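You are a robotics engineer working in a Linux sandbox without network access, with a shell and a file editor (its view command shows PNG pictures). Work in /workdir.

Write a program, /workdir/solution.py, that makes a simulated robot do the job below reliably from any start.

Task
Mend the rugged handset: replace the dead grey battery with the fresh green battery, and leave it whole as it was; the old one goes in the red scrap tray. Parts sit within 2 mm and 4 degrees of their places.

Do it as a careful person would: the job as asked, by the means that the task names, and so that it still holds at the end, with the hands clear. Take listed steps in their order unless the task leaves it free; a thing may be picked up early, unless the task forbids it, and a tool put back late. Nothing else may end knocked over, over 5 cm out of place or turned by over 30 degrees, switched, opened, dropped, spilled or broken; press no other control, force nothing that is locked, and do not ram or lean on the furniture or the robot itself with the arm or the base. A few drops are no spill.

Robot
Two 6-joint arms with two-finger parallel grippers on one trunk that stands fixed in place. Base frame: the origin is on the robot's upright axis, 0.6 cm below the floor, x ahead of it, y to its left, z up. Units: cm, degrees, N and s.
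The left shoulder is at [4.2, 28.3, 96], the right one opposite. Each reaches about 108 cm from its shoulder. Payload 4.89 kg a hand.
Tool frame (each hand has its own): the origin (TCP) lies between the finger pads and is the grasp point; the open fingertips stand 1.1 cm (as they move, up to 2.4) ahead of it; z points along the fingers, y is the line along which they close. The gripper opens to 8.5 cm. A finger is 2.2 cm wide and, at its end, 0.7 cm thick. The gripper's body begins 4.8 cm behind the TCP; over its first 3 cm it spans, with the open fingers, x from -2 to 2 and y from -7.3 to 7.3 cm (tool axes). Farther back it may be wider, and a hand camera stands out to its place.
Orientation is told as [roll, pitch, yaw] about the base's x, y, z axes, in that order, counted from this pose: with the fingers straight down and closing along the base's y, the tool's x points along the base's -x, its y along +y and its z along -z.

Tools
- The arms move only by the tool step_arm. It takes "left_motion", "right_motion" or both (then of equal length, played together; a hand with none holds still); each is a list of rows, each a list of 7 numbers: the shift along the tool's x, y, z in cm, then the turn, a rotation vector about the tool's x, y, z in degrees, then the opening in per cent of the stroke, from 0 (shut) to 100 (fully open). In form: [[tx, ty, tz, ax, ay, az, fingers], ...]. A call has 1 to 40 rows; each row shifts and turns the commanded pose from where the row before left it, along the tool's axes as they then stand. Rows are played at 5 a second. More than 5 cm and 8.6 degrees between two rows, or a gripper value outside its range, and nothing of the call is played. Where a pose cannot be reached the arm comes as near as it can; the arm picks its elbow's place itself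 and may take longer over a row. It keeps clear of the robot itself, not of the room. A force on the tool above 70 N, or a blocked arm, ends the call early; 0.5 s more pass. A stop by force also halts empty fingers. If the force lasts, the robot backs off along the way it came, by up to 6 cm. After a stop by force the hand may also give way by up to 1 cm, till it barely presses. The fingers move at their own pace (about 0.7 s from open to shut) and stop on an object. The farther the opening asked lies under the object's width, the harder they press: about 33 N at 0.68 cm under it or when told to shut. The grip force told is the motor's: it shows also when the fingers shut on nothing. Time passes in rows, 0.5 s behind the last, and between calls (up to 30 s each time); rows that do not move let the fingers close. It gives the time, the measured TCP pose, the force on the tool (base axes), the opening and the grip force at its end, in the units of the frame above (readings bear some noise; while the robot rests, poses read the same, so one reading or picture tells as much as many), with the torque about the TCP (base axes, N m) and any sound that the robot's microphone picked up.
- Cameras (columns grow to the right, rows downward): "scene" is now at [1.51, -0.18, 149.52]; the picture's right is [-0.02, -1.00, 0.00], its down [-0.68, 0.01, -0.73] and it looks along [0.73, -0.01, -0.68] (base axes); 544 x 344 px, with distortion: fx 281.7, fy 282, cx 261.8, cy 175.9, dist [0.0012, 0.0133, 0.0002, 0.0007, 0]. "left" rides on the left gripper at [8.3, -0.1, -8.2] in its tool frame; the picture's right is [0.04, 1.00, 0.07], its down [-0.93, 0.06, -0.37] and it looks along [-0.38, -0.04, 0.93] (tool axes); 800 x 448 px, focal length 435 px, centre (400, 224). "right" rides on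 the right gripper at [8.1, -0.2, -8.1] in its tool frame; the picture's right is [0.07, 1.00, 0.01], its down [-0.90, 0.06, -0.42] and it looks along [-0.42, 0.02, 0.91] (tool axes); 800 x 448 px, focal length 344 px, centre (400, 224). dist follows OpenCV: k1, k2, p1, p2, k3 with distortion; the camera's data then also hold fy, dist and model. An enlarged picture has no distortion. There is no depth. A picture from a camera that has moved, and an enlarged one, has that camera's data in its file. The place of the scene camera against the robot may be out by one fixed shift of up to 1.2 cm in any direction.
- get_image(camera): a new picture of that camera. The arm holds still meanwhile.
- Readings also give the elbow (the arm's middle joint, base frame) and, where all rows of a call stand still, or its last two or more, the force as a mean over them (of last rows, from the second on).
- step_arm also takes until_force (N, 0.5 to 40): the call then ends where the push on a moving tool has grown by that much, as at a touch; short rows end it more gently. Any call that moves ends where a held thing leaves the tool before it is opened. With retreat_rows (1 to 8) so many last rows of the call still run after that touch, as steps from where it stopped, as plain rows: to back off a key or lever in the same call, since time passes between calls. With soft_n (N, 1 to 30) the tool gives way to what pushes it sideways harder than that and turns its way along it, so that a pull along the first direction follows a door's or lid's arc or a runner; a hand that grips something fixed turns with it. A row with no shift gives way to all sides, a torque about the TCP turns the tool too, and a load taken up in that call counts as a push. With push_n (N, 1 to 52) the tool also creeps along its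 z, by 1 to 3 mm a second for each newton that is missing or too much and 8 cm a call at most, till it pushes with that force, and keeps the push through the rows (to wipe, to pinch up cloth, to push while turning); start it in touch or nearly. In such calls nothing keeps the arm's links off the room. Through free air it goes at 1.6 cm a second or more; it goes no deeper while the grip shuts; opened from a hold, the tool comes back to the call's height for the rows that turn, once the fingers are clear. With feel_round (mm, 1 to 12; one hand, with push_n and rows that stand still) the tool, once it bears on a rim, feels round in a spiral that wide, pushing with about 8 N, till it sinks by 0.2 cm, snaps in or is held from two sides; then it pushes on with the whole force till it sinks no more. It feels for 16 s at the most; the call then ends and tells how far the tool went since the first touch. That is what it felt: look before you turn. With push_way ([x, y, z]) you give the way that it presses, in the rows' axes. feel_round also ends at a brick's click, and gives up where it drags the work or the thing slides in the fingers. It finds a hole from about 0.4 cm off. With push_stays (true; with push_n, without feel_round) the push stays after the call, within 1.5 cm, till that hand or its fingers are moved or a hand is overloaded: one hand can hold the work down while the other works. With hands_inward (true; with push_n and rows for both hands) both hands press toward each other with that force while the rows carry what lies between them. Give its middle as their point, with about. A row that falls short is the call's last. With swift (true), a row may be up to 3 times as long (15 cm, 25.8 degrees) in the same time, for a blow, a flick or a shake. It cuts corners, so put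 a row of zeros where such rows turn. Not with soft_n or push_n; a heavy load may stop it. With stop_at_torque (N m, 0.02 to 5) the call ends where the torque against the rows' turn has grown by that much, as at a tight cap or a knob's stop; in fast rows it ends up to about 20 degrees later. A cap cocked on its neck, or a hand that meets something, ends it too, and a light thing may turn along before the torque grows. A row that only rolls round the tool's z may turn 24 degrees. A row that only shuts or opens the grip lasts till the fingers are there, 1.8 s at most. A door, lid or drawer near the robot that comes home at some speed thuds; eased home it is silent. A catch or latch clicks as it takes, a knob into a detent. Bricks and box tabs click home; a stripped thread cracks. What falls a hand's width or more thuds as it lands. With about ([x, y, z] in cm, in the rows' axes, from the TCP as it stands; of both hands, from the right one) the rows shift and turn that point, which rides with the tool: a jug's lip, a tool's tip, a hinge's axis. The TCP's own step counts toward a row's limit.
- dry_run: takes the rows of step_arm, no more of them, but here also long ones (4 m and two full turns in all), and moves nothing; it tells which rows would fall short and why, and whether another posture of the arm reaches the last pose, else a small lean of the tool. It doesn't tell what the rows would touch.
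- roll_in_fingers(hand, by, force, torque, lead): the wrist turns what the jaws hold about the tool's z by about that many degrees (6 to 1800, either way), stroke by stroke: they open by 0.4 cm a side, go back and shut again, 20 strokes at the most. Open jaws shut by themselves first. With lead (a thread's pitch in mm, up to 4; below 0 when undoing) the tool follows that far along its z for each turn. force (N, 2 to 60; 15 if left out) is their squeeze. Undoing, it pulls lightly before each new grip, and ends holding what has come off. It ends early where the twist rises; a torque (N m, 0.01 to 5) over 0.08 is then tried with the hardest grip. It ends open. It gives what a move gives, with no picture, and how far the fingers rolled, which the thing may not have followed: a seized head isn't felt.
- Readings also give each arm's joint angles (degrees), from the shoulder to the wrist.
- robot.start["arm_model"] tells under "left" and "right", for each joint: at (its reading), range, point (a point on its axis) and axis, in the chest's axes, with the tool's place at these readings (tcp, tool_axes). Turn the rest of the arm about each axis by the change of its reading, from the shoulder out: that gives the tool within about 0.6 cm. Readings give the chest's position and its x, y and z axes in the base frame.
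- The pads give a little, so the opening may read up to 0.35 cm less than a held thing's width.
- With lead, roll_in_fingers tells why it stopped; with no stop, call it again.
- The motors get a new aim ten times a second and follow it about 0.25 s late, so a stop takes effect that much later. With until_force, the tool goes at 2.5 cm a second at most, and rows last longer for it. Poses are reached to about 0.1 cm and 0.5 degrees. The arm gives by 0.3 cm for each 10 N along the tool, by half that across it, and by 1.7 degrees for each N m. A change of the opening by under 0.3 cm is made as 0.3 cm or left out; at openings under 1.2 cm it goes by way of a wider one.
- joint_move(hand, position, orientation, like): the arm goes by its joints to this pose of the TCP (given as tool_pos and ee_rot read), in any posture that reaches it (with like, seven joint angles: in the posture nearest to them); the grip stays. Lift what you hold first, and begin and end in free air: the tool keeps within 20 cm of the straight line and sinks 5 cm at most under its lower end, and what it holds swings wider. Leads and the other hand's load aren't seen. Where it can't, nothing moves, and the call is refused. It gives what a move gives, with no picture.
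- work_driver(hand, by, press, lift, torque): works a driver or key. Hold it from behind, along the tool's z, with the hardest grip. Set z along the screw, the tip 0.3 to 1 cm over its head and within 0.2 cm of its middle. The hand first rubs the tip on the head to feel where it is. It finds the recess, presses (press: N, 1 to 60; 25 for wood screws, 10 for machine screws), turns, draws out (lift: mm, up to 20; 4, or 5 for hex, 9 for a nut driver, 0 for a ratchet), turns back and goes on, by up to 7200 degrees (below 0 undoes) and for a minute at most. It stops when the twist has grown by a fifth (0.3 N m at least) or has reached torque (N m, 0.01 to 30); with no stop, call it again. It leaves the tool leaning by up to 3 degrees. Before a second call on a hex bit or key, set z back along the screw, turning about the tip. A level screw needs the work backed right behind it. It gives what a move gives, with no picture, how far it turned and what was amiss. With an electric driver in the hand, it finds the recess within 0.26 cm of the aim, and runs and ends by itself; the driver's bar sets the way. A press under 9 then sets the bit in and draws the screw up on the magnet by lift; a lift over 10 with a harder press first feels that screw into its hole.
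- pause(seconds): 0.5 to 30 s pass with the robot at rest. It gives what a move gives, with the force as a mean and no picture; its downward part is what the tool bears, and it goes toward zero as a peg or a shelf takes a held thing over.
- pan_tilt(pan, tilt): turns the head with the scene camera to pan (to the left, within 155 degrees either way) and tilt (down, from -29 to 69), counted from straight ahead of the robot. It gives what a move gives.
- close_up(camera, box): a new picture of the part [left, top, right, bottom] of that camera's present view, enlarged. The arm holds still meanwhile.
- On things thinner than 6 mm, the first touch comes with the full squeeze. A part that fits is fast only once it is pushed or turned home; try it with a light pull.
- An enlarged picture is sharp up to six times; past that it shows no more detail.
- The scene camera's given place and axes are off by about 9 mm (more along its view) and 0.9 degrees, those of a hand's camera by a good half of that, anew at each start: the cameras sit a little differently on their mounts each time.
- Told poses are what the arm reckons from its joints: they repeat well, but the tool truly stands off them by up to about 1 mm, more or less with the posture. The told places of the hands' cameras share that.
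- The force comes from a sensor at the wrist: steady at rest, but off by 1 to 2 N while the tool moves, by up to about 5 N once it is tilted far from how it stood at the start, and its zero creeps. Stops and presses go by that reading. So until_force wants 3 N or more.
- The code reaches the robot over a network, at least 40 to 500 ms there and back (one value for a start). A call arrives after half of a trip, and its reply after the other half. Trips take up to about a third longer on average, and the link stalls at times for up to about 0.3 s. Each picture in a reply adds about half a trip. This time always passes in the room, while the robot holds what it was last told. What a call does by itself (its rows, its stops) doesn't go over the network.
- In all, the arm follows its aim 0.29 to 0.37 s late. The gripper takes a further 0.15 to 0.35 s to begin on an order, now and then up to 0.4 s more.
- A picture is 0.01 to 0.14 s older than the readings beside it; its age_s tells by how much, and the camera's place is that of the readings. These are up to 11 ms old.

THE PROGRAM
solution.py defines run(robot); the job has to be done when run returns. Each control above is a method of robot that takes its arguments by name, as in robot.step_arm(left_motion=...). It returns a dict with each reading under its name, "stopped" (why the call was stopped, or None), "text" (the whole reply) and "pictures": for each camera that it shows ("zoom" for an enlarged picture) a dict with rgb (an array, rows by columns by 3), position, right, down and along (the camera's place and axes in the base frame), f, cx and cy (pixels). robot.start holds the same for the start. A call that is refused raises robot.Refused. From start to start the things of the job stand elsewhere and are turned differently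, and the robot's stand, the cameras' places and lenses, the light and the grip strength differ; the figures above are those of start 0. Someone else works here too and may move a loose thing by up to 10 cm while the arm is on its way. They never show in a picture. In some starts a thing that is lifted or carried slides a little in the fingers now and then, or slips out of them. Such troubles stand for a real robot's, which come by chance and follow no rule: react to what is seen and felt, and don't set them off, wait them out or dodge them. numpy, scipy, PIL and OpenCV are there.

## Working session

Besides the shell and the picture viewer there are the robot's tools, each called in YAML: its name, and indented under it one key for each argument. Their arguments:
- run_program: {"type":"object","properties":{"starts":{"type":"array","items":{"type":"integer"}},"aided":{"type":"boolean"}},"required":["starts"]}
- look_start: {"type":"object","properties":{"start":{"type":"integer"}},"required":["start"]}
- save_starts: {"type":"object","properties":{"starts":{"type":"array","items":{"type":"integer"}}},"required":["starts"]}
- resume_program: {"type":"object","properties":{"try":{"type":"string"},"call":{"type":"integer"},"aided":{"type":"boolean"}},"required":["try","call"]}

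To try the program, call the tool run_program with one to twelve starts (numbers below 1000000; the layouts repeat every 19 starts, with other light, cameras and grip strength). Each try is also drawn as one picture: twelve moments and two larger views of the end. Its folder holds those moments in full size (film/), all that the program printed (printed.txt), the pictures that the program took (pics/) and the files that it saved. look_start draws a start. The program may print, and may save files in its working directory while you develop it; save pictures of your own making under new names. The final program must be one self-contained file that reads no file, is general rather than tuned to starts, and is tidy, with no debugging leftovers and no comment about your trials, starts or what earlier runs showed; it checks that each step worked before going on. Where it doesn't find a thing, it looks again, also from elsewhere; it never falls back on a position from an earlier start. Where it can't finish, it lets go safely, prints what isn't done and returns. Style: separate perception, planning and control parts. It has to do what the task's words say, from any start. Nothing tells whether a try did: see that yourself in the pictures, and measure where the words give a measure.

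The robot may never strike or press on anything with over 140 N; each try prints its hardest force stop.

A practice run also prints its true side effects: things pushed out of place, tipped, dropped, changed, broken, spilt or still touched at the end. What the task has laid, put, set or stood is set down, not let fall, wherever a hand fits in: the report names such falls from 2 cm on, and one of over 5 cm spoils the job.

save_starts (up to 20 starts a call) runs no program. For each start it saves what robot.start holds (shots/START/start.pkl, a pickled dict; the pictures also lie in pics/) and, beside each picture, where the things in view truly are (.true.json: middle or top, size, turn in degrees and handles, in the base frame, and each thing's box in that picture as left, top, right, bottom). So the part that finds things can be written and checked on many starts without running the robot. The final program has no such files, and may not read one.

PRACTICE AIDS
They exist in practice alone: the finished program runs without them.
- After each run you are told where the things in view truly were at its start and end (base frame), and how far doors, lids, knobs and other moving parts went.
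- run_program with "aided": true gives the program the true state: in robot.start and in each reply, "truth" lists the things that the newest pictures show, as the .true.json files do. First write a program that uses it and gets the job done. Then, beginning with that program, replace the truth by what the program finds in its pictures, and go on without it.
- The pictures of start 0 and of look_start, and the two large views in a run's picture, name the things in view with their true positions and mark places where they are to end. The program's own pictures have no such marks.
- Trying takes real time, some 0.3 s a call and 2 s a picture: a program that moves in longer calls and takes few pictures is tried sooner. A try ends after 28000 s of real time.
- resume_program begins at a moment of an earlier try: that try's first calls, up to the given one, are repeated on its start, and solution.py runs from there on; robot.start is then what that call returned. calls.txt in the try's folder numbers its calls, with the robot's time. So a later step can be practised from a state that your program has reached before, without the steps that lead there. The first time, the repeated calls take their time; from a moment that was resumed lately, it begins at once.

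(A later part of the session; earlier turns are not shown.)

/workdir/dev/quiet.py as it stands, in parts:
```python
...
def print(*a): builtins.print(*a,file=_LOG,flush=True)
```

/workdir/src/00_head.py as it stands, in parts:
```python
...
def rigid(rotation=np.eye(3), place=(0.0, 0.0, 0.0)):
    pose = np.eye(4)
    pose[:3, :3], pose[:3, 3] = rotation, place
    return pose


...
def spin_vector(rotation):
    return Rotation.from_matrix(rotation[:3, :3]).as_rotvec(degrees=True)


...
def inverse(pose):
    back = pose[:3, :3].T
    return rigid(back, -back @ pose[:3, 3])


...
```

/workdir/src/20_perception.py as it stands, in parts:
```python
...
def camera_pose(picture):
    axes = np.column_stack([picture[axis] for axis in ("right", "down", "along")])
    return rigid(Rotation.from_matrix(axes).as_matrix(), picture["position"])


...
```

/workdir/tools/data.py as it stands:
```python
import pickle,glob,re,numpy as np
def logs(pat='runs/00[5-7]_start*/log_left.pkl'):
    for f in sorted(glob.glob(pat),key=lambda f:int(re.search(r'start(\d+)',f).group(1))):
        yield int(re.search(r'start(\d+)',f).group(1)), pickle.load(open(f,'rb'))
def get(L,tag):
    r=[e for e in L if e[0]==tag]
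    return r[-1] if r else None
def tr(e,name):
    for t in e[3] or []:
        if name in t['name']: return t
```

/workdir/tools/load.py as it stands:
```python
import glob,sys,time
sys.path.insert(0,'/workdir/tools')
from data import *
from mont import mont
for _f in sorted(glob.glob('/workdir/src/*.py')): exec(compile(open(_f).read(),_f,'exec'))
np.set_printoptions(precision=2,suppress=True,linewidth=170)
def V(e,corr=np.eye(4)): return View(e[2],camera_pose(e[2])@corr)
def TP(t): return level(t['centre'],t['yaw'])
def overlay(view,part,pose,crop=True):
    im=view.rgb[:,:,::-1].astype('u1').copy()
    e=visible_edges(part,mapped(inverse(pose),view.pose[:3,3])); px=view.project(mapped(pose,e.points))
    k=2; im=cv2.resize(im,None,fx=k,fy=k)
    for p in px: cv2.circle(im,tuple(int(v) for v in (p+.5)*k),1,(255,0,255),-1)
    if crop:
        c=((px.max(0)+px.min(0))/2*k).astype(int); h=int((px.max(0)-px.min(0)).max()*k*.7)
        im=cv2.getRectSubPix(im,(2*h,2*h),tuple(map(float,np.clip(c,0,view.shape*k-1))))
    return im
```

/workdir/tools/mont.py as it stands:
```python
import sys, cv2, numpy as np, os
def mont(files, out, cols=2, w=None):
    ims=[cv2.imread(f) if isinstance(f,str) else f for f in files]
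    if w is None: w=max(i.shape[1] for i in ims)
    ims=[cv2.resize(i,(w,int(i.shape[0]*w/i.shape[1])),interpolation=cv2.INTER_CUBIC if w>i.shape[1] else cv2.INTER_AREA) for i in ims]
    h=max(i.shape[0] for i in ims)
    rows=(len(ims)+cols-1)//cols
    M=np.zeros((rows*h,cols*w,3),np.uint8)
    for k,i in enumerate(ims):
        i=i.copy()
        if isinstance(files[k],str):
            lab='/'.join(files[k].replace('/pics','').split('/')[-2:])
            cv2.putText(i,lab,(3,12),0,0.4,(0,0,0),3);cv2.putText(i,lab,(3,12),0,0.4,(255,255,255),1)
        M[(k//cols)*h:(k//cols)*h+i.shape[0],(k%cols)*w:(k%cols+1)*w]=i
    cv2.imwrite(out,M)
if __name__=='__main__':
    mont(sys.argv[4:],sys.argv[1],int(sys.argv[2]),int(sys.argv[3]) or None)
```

```bash
cd /workdir && cat > tmp/c1.py <<'E'
exec(open('tools/load.py').read())
R0=np.diag([-1.,1,-1])
def tool(e): return rigid(Rotation.from_euler('xyz',e[1]['left_ee_rot'],degrees=True).as_matrix()@R0,e[1]['left_tool_pos'])
np.set_printoptions(precision=3)
for n,L in logs():
    if n not in(4,): continue
    ref=None
    for e in L:
        if e[0][0]=='s': continue
        m=inverse(tool(e))@camera_pose(e[2])
        if ref is None: ref=m; print({k:v for k,v in e[2].items() if k!='rgb'})
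        d=m@inverse(ref); print(n,e[0],d[:3,3],spin_vector(d))
S=pickle.load(open('shots/0/start.pkl','rb')); print(S.keys()); print(S['arm_model']['right'])
for n in range(0,39,2):
    S=pickle.load(open('shots/%d/start.pkl'%n,'rb')); P=S['pictures']; print(n,[ (k,round(P[k]['f']),P[k]['rgb'].shape[:2]) for k in P],P['scene'].get('dist'),S['head pan, tilt'])
E
python3 tmp/c1.py; cut -c1-200 runs/006_start4/debug.txt 2>/dev/null | sed -n 18,75p || true; ls runs/006_start4 runs/006_start4/film
```

```text
{'position': array([ 28.5 ,   5.51, 110.91]), 'right': array([-0.012,  1.   , -0.017]), 'down': array([0.935, 0.018, 0.354]), 'along': array([ 0.354, -0.011, -0.935]), 'f': 383.7, 'cx': 400.0, 'cy': 224.0, 'age_s': 0.022}
4 v0 [-0.  0.  0.] [0. 0. 0.]
4 v1 [ 0.019  0.014 -0.043] [0.015 0.06  0.053]
4 v2 [ 0.019  0.013 -0.039] [-0.064 -0.001  0.018]
4 v3 [-0.011  0.025 -0.016] [-0.047 -0.023  0.074]
4 v4 [-0.031  0.039 -0.063] [-0.008 -0.047  0.058]
4 touch [ 0.    -0.002 -0.063] [-0.006 -0.047  0.06 ]
4 cg [-0.01   0.016  0.006] [ 0.044 -0.044  0.07 ]
4 ch [ 0.02   0.011 -0.044] [ 0.014 -0.044  0.068]
4 ch2 [ 0.008  0.033 -0.055] [ 0.004 -0.056  0.06 ]
4 cm [0.004 0.025 0.001] [-0.078 -0.016  0.002]
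4 d0 [ 0.     0.004 -0.043] [-0.034  0.057 -0.011]
4 dg [-0.018  0.02  -0.031] [-0.002 -0.031 -0.011]
4 dh [ 0.011  0.033 -0.032] [-0.041 -0.038  0.007]
4 dt [ 0.024 -0.001 -0.042] [-0.01  -0.033  0.011]
4 tray [ 0.014  0.042 -0.046] [-0.062 -0.057  0.015]
4 f0 [ 0.01  -0.021 -0.029] [ 0.052 -0.014  0.028]
4 f1 [ 0.017  0.012 -0.02 ] [ 0.046 -0.019 -0.004]
4 fg [ 0.016  0.04  -0.02 ] [ 0.03  -0.021 -0.027]
4 fh [ 0.001 -0.015  0.011] [ 0.018 -0.016 -0.012]
4 f4 [ 0.026  0.003 -0.017] [-0.051 -0.006 -0.019]
4 f5 [ 0.03   0.015 -0.035] [ 0.04  -0.027 -0.02 ]
4 f6 [-0.009  0.045 -0.023] [ 0.014 -0.015 -0.003]
4 c0 [-0.007  0.021 -0.062] [-0.056 -0.103 -0.006]
4 c1 [-0.01   0.026 -0.044] [ 0.019 -0.022 -0.011]
4 c2 [ 0.009  0.012 -0.026] [ 0.036 -0.033  0.004]
4 c3 [ 0.012 -0.007 -0.063] [ 0.025 -0.013  0.002]
4 c4 [ 0.011  0.064 -0.033] [ 0.03  -0.016 -0.009]
dict_keys(['stopped', 'text', 'time', 'left_tool_pos', 'left_ee_rot', 'left_force', 'left_wrist_torque', 'left_gripper_width', 'left_grasp_force', 'left_joint angles', 'left_elbow', 'right_tool_pos', 'right_ee_rot', 'right_force', 'right_wrist_torque', 'right_gripper_width', 'right_grasp_force', 'right_joint angles', 'right_elbow', 'chest position', 'chest axes', 'head pan, tilt', 'pictures', 'arm_model'])
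{'at': [2.73, 12.03, 0.0, 93.17, 105.19, 90.0, 2.73], 'range': [[-170.0, 170.0], [-95.0, 112.0], [0.0, 0.0], [2.0, 164.0], [-66.0, 273.0], [-170.0, 170.0], [-175.0, 175.0]], 'point': [[6.0, -42.0, 0.0], [5.34, -28.22, 0.0], [5.34, -28.22, 0.0], [14.82, -40.88, 41.57], [52.6, -39.08, 31.29], [52.0, -26.39, 31.29], [61.98, -25.91, 21.28]], 'axis': [[0.0, 0.0, 1.0], [-0.0477, 0.9989, 0.0], [0.0, 0.0, 0.0], [-0.0477, 0.9989, 0.0], [0.0477, -0.9989, 0.0], [-0.9989, -0.0477, 0.0003], [-0.0003, 0.0001, -1.0]], 'slides': [False, False, False, False, False, False, False], 'tcp': [61.98, -25.91, 7.08], 'tool_axes': [[-1.0, -0.0001, 0.0003], [-0.0001, 1.0, 0.0001], [-0.0003, 0.0001, -1.0]]}
0 [('scene', 282, (344, 544)), ('right', 344, (448, 800)), ('left', 435, (448, 800))] [0.001 0.013 0.    0.001 0.   ] [-1.1, 42.9]
2 [('scene', 222, (344, 544)), ('right', 353, (448, 800)), ('left', 403, (448, 800))] [-0.017  0.023  0.001 -0.     0.   ] [3.1, 60.7]
4 [('scene', 231, (344, 544)), ('right', 427, (448, 800)), ('left', 384, (448, 800))] [0.013 0.008 0.002 0.    0.   ] [-1.4, 58.1]
6 [('scene', 250, (344, 544)), ('right', 425, (448, 800)), ('left', 391, (448, 800))] [-0.038  0.003 -0.    -0.001  0.   ] [-9.0, 50.8]
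8 [('scene', 277, (344, 544)), ('right', 355, (448, 800)), ('left', 385, (448, 800))] [-0.042  0.024 -0.002  0.     0.   ] [4.0, 57.7]
10 [('scene', 245, (344, 544)), ('right', 421, (448, 800)), ('left', 373, (448, 800))] [-0.024 -0.002  0.001  0.001  0.   ] [-3.6, 52.1]
12 [('scene', 258, (344, 544)), ('right', 430, (448, 800)), ('left', 363, (448, 800))] [-0.017  0.     0.    -0.002  0.   ] [-1.9, 50.8]
14 [('scene', 239, (344, 544)), ('right', 407, (448, 800)), ('left', 384, (448, 800))] [-0.05   0.012  0.002  0.001  0.   ] [7.0, 56.0]
16 [('scene', 282, (344, 544)), ('right', 430, (448, 800)), ('left', 415, (448, 800))] [-0.004 -0.005 -0.001 -0.001  0.   ] [20.0, 54.7]
18 [('scene', 230, (344, 544)), ('right', 413, (448, 800)), ('left', 419, (448, 800))] [-0.03   0.01   0.001 -0.001  0.   ] [3.2, 47.6]
20 [('scene', 258, (344, 544)), ('right', 348, (448, 800)), ('left', 412, (448, 800))] [-0.047  0.017 -0.     0.001  0.   ] [0.9, 55.0]
22 [('scene', 297, (344, 544)), ('right', 412, (448, 800)), ('left', 419, (448, 800))] [-0.046  0.013 -0.001 -0.001  0.   ] [-8.0, 50.0]
24 [('scene', 230, (344, 544)), ('right', 406, (448, 800)), ('left', 378, (448, 800))] [ 0.004 -0.002 -0.002 -0.     0.   ] [6.8, 53.6]
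26 [('scene', 265, (344, 544)), ('right', 417, (448, 800)), ('left', 397, (448, 800))] [-0.044  0.027 -0.     0.001  0.   ] [-15.6, 57.9]
28 [('scene', 283, (344, 544)), ('right', 360, (448, 800)), ('left', 423, (448, 800))] [-0.032  0.02  -0.002 -0.     0.   ] [-13.9, 55.6]
30 [('scene', 296, (344, 544)), ('right', 429, (448, 800)), ('left', 404, (448, 800))] [-0.05   0.006  0.    -0.002  0.   ] [-4.9, 51.2]
32 [('scene', 274, (344, 544)), ('right', 400, (448, 800)), ('left', 392, (448, 800))] [ 0.018 -0.011 -0.001 -0.003  0.   ] [-19.9, 53.8]
34 [('scene', 265, (344, 544)), ('right', 364, (448, 800)), ('left', 372, (448, 800))] [ 0.004 -0.009  0.001 -0.001  0.   ] [-15.5, 57.5]
36 [('scene', 234, (344, 544)), ('right', 418, (448, 800)), ('left', 380, (448, 800))] [-0.015  0.013  0.     0.     0.   ] [-5.2, 53.9]
38 [('scene', 218, (344, 544)), ('right', 433, (448, 800)), ('left', 410, (448, 800))] [-0.009 -0.004  0.002  0.     0.   ] [-1.8, 43.0]
pic v1
go 19.0 [43.71, 5.72, 87.08] [0.1, 0.1, 21.1] err [0.01 0.12 0.09] F [-0.2, -0.4, 0.4] T [0.05, -0.03, -0.02] w 8.52 0.2 []
   j7 50.17762019155816 [29.1, 15.1, 0.0, 115.9, 130.9, 90.0, 50.2]
pic v2
go 21.9 [42.42, 3.14, 95.06] [-0.2, -0.1, 90.9] err [-0.01  0.    0.07] F [0.1, 0.4, -0.6] T [-0.06, 0.01, 0.01] w 8.52 0.1 []
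   j7 123.27917765381204 [32.4, 9.5, 0.0, 108.9, 118.5, 90.2, 123.3]
pic v3
go 23.6 [42.36, 6.94, 86.07] [0.0, 0.0, 90.9] err [-0.01  0.02  0.08] F [0.1, -0.4, 0.6] T [0.04, 0.05, -0.01] w 8.52 0.1 []
   j7 119.59316250458374 [28.6, 14.0, 0.0, 119.5, 133.4, 90.0, 119.4]
pic v4
grip 26.3 [42.35, 6.95, 86.11] [0.0, 0.0, 90.9] err [-0.02  0.03  0.12] F [0.1, -0.3, 0.4] T [0.01, 0.02, -0.01] w 0.0 20.0 []
go 27.4 [42.36, 5.17, 82.5] [0.0, -0.1, 90.9] err [-0.04  0.07  0.11] F [-0.3, 0.3, 0.6] T [-0.07, -0.05, 0.01] w 0.0 19.9 []
touch 30.7 [42.37, 5.17, 81.42] [0.0, 0.0, 90.9] err [-0.03  0.07 -0.  ] F [-0.2, 0.2, 1.0] T [-0.05, -0.04, 0.02] w 0.0 17.7 ['stopped in row 14 (left hand): the force on the tool changed']
pic touch
go 32.0 [42.39, 5.17, 83.02] [0.0, 0.0, 90.9] err [-0.01  0.07  0.03] F [-0.4, -0.2, -0.4] T [0.01, -0.03, -0.01] w 0.0 19.8 []
grip 33.9 [42.39, 5.17, 83.01] [0.0, 0.0, 90.9] err [-0.01  0.07  0.02] F [-0.2, -0.3, -0.2] T [0.03, 0.0, -0.01] w 6.99 0.1 []
go 35.9 [42.39, 5.17, 80.02] [0.0, 0.0, 90.9] err [-0.01  0.07  0.04] F [0.2, -0.4, 0.5] T [0.07, 0.02, 0.04] w 6.99 0.0 []
grip 38.2 [42.43, 5.17, 80.05] [-0.1, 0.0, 90.9] err [0.03 0.07 0.07] F [3.2, -0.4, 0.7] T [0.03, -0.01, 0.01] w 5.52 27.7 []
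pic cg
pull 39.3 [42.43, 5.17, 80.05] [-0.1, 0.0, 90.8] err [ 0.03  0.07 -0.13] F [0.8, -0.6, -2.0] T [0.04, -0.04, 0.02] w 5.52 27.8 []
pull 40.2 [42.43, 5.17, 80.05] [-0.1, 0.0, 90.8] err [ 0.03  0.07 -0.33] F [0.7, -0.9, -8.3] T [0.01, -0.05, 0.02] w 5.52 27.2 []
pull 41.2 [42.43, 5.17, 80.05] [-0.1, 0.0, 90.8] err [ 0.03  0.07 -0.53] F [0.7, -1.2, -14.6] T [0.02, -0.03, 0.01] w 5.52 27.6 []
pull 42.1 [42.38, 5.14, 80.79] [-0.2, 0.0, 90.9] err [-0.02  0.04  0.01] F [0.0, 0.2, -0.9] T [-0.04, 0.0, -0.02] w 5.52 28.0 ['heard: pop']
       c [42.4, 5.1, 79.2] -89.0 0 rel [ 0.04  -0.014  1.59 ]
go 43.4 [42.37, 5.16, 83.03] [-0.1, 0.0, 90.9] err [-0.03  0.06  0.04] F [0.1, 0.0, -0.7] T [-0.01, 0.03, -0.03] w 5.52 27.6 []
       c [42.4, 5.1, 81.4] -89.0 0 rel [ 0.06  -0.026  1.63 ]
pic ch
       d [42.4, 6.3, 78.3] -89.0 0 rel [-1.139 -0.04   4.73 ]
go 46.1 [42.06, 23.2, 82.99] [-0.1, 0.0, 90.9] err [-0.03  0.1  -0.  ] F [-0.1, -0.1, 0.2] T [0.0, -0.04, 0.01] w 5.52 26.7 []
       c [42.1, 23.1, 81.4] -89.0 0 rel [ 0.101 -0.036  1.59 ]
pic ch2
go 48.2 [42.08, 23.17, 77.88] [-0.1, 0.0, 90.9] err [-0.01  0.07 -0.02] F [-0.2, 0.4, 0.5] T [-0.06, -0.02, 0.01] w 5.52 27.7 []
       c [42.1, 23.1, 76.3] -89.0 0 rel [ 0.07  -0.016  1.58 ]
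go 50.8 [42.11, 23.15, 76.86] [-0.1, 0.0, 90.8] err [ 0.02  0.05 -0.  ] F [-0.2, -0.2, 0.1] T [0.01, -0.04, 0.01] w 5.52 27.2 ['stopped in row 10 (left hand): the force on the tool changed']
       c [42.1, 23.1, 75.3] -89.0 0 rel [0.05  0.013 1.56 ]
grip 52.6 [42.11, 23.15, 76.86] [-0.1, 0.0, 90.8] err [ 0.02  0.05 -0.  ] F [0.1, -0.1, 0.4] T [0.0, 0.01, 0.01] w 7.56 0.1 []
go 53.9 [42.05, 23.17, 85.04] [-0.2, 0.0, 90.8] err [-0.04  0.07  0.05] F [0.0, -0.2, -0.4] T [0.02, -0.01, -0.04] w 7.56 0.0 []
pic cm
go 55.8 [42.27, 8.54, 84.37] [-0.1, -0.1, 90.8] err [-0.07  0.07 -0.03] F [-0.2, 0.5, 0.4] T [-0.09, 0.0, 0.0] w 7.56 0.0 []
   j7 117.9742540792023 [27.0, 14.5, 0.0, 122.3, 136.8, 90.1, 117.8]
pic d0
grip 57.5 [42.25, 8.52, 84.37] [-0.1, 0.0, 90.8] err [-0.09  0.05 -0.03] F [-0.2, 0.2, 0.5] T [-0.04, -0.01, 0.0] w 5.25 0.1 []
go 58.5 [42.41, 6.25, 82.26] [-0.1, -0.1, 90.8] err [ 0.03  0.02 -0.07] F [-0.4, -0.2, 0.0] T [0.03, -0.04, 0.02] w 5.25 0.0 []
go 60.6 [42.39, 6.24, 80.29] [-0.1, 0.0, 90.8] err [ 0.01  0.01 -0.04] F [-0.3, -0.1, 0.8] T [0.01, -0.03, 0.03] w 5.25 0.0 []
grip 62.3 [42.39, 6.24, 80.31] [-0.1, 0.0, 90.8] err [ 0.01  0.01 -0.02] F [-0.6, 0.1, 0.9] T [-0.01, -0.07, 0.04] w 3.96 27.4 []
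pic dg
go 63.9 [42.37, 6.27, 82.95] [-0.1, 0.0, 90.8] err [-0.01  0.04 -0.04] F [0.0, 0.1, -0.7] T [-0.01, 0.0, -0.02] w 3.96 27.9 []
       d [42.4, 6.3, 80.9] -89.0 0 rel [-0.03  -0.027  2.05 ]
pic dh
zoom s_r2
go 67.3 [40.36, -16.32, 82.94] [-0.1, 0.2, 86.1] err [-0.04  0.08 -0.05] F [-0.1, 0.1, -0.5] T [-0.04, -0.01, 0.01] w 3.96 27.4 []
       d [40.4, -16.3, 80.9] -94.0 0 rel [-0.03  -0.035  2.04 ]
pic dt
go 68.4 [40.35, -16.31, 82.94] [-0.1, 0.2, 86.1] err [-0.05  0.09 -0.05] F [-0.4, 0.3, -0.5] T [-0.06, -0.05, 0.01] w 3.96 27.5 []
go 70.8 [40.39, -16.34, 78.67] [-0.1, 0.2, 86.1] err [-0.01  0.06 -0.03] F [0.1, 0.4, 0.6] T [-0.05, 0.03, 0.02] w 3.96 27.9 []
       d [40.4, -16.3, 76.6] -94.0 0 rel [-0.048 -0.004  2.07 ]
go 73.8 [40.4, -16.35, 77.52] [-0.1, 0.1, 86.1] err [ 0.    0.05 -0.  ] F [-0.6, -0.4, 0.6] T [0.1, -0.08, 0.01] w 3.96 27.6 ['stopped in row 12 (left hand): the force on the tool changed']
       d [40.4, -16.3, 75.5] -94.0 0 rel [-0.053  0.007  2.02 ]
runs/006_start4:
calls.txt
debug.txt
film
film.png
log_left.pkl
pics
printed.txt
solution.py

runs/006_start4/film:
00_0s.png
01_9s.png
02_22s.png
03_34s.png
04_46s.png
05_58s.png
06_77s.png
07_90s.png
08_103s.png
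09_116s.png
10_134s.png
11_143s.png
```

```bash
cd /workdir && python3 tools/mont.py tmp/a.png 2 900 runs/006_start6/film/0[3578]*.png && python3 - <<'E'
exec(open('tools/load.py').read())
for n,L in logs():
    c=tr(get(L,'v4'),'cover'); seen={}
    for e in L:
        for t in e[3] or []: seen.setdefault(t['name'],t)
    if n==0: print(list(seen))
    for k,t in seen.items():
        if 'leaf' in k: print(n,{a:b for a,b in t.items() if a not in('box','name')}, c['centre'],c['yaw'])
E
```

```text
['fresh green battery', 'yellow battery cover', 'cell tray', 'leaflet', 'red scrap tray', 'blue lead', 'blue plug', 'white plug', 'dead grey battery', 'white lead']
0 {'centre': [99.9, 18.1, 87.0], 'size': [39.2, 18.0, 24.8], 'yaw': -80.0, 'tilt': 0, 'foot_top_z': [74.6, 99.4]} [84.3, 9.4, 78.1] -76.0
2 {'centre': [66.6, -6.3, 87.1], 'size': [39.9, 18.3, 25.2], 'yaw': -83.0, 'tilt': 0, 'foot_top_z': [74.5, 99.7]} [41.9, -4.0, 78.5] -90.0
3 {'centre': [88.0, -24.5, 87.2], 'size': [42.6, 19.5, 26.9], 'yaw': -151.0, 'tilt': 0, 'foot_top_z': [73.7, 100.7]} [73.1, -0.3, 77.7] -148.0
4 {'centre': [70.6, 10.6, 88.5], 'size': [43.9, 20.1, 27.8], 'yaw': -95.0, 'tilt': 0, 'foot_top_z': [74.7, 102.4]} [42.4, 5.1, 78.4] -89.0
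5 {'centre': [89.6, 0.2, 87.9], 'size': [43.1, 19.7, 27.2], 'yaw': -99.0, 'tilt': 0, 'foot_top_z': [74.3, 101.5]} [64.8, 1.8, 78.3] -104.0
6 {'centre': [86.5, 9.1, 85.5], 'size': [39.1, 17.9, 24.7], 'yaw': -75.0, 'tilt': 0, 'foot_top_z': [73.2, 97.8]} [64.2, 1.5, 77.0] -84.0
7 {'centre': [68.5, -4.3, 87.5], 'size': [40.3, 18.5, 25.4], 'yaw': -77.0, 'tilt': 0, 'foot_top_z': [74.7, 100.2]} [44.5, -7.2, 78.5] -89.0
8 {'centre': [71.0, 7.5, 87.2], 'size': [39.2, 18.0, 24.8], 'yaw': -97.0, 'tilt': 0, 'foot_top_z': [74.8, 99.6]} [49.3, 7.4, 78.6] -80.0
9 {'centre': [76.8, -7.9, 88.1], 'size': [41.5, 19.0, 26.2], 'yaw': -90.0, 'tilt': 0, 'foot_top_z': [75.0, 101.2]} [56.2, -10.3, 78.7] -97.0
10 {'centre': [79.4, 3.1, 88.3], 'size': [45.3, 20.8, 28.6], 'yaw': -84.0, 'tilt': 0, 'foot_top_z': [74.0, 102.6]} [58.3, -4.3, 77.6] -86.0
11 {'centre': [88.1, -8.4, 89.0], 'size': [44.8, 20.5, 28.3], 'yaw': -129.0, 'tilt': 0, 'foot_top_z': [74.9, 103.2]} [62.2, 6.0, 78.9] -131.0
12 {'centre': [86.9, 16.0, 87.2], 'size': [40.6, 18.6, 25.7], 'yaw': -84.0, 'tilt': 0, 'foot_top_z': [74.3, 100.0]} [65.2, 3.4, 78.1] -75.0
13 {'centre': [80.9, -7.6, 87.0], 'size': [42.2, 19.3, 26.6], 'yaw': -99.0, 'tilt': 0, 'foot_top_z': [73.7, 100.3]} [57.5, -3.9, 77.5] -100.0
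14 {'centre': [78.3, -23.1, 88.6], 'size': [45.1, 20.7, 28.5], 'yaw': -150.0, 'tilt': 0, 'foot_top_z': [74.3, 102.8]} [61.7, -1.4, 78.2] -146.0
```

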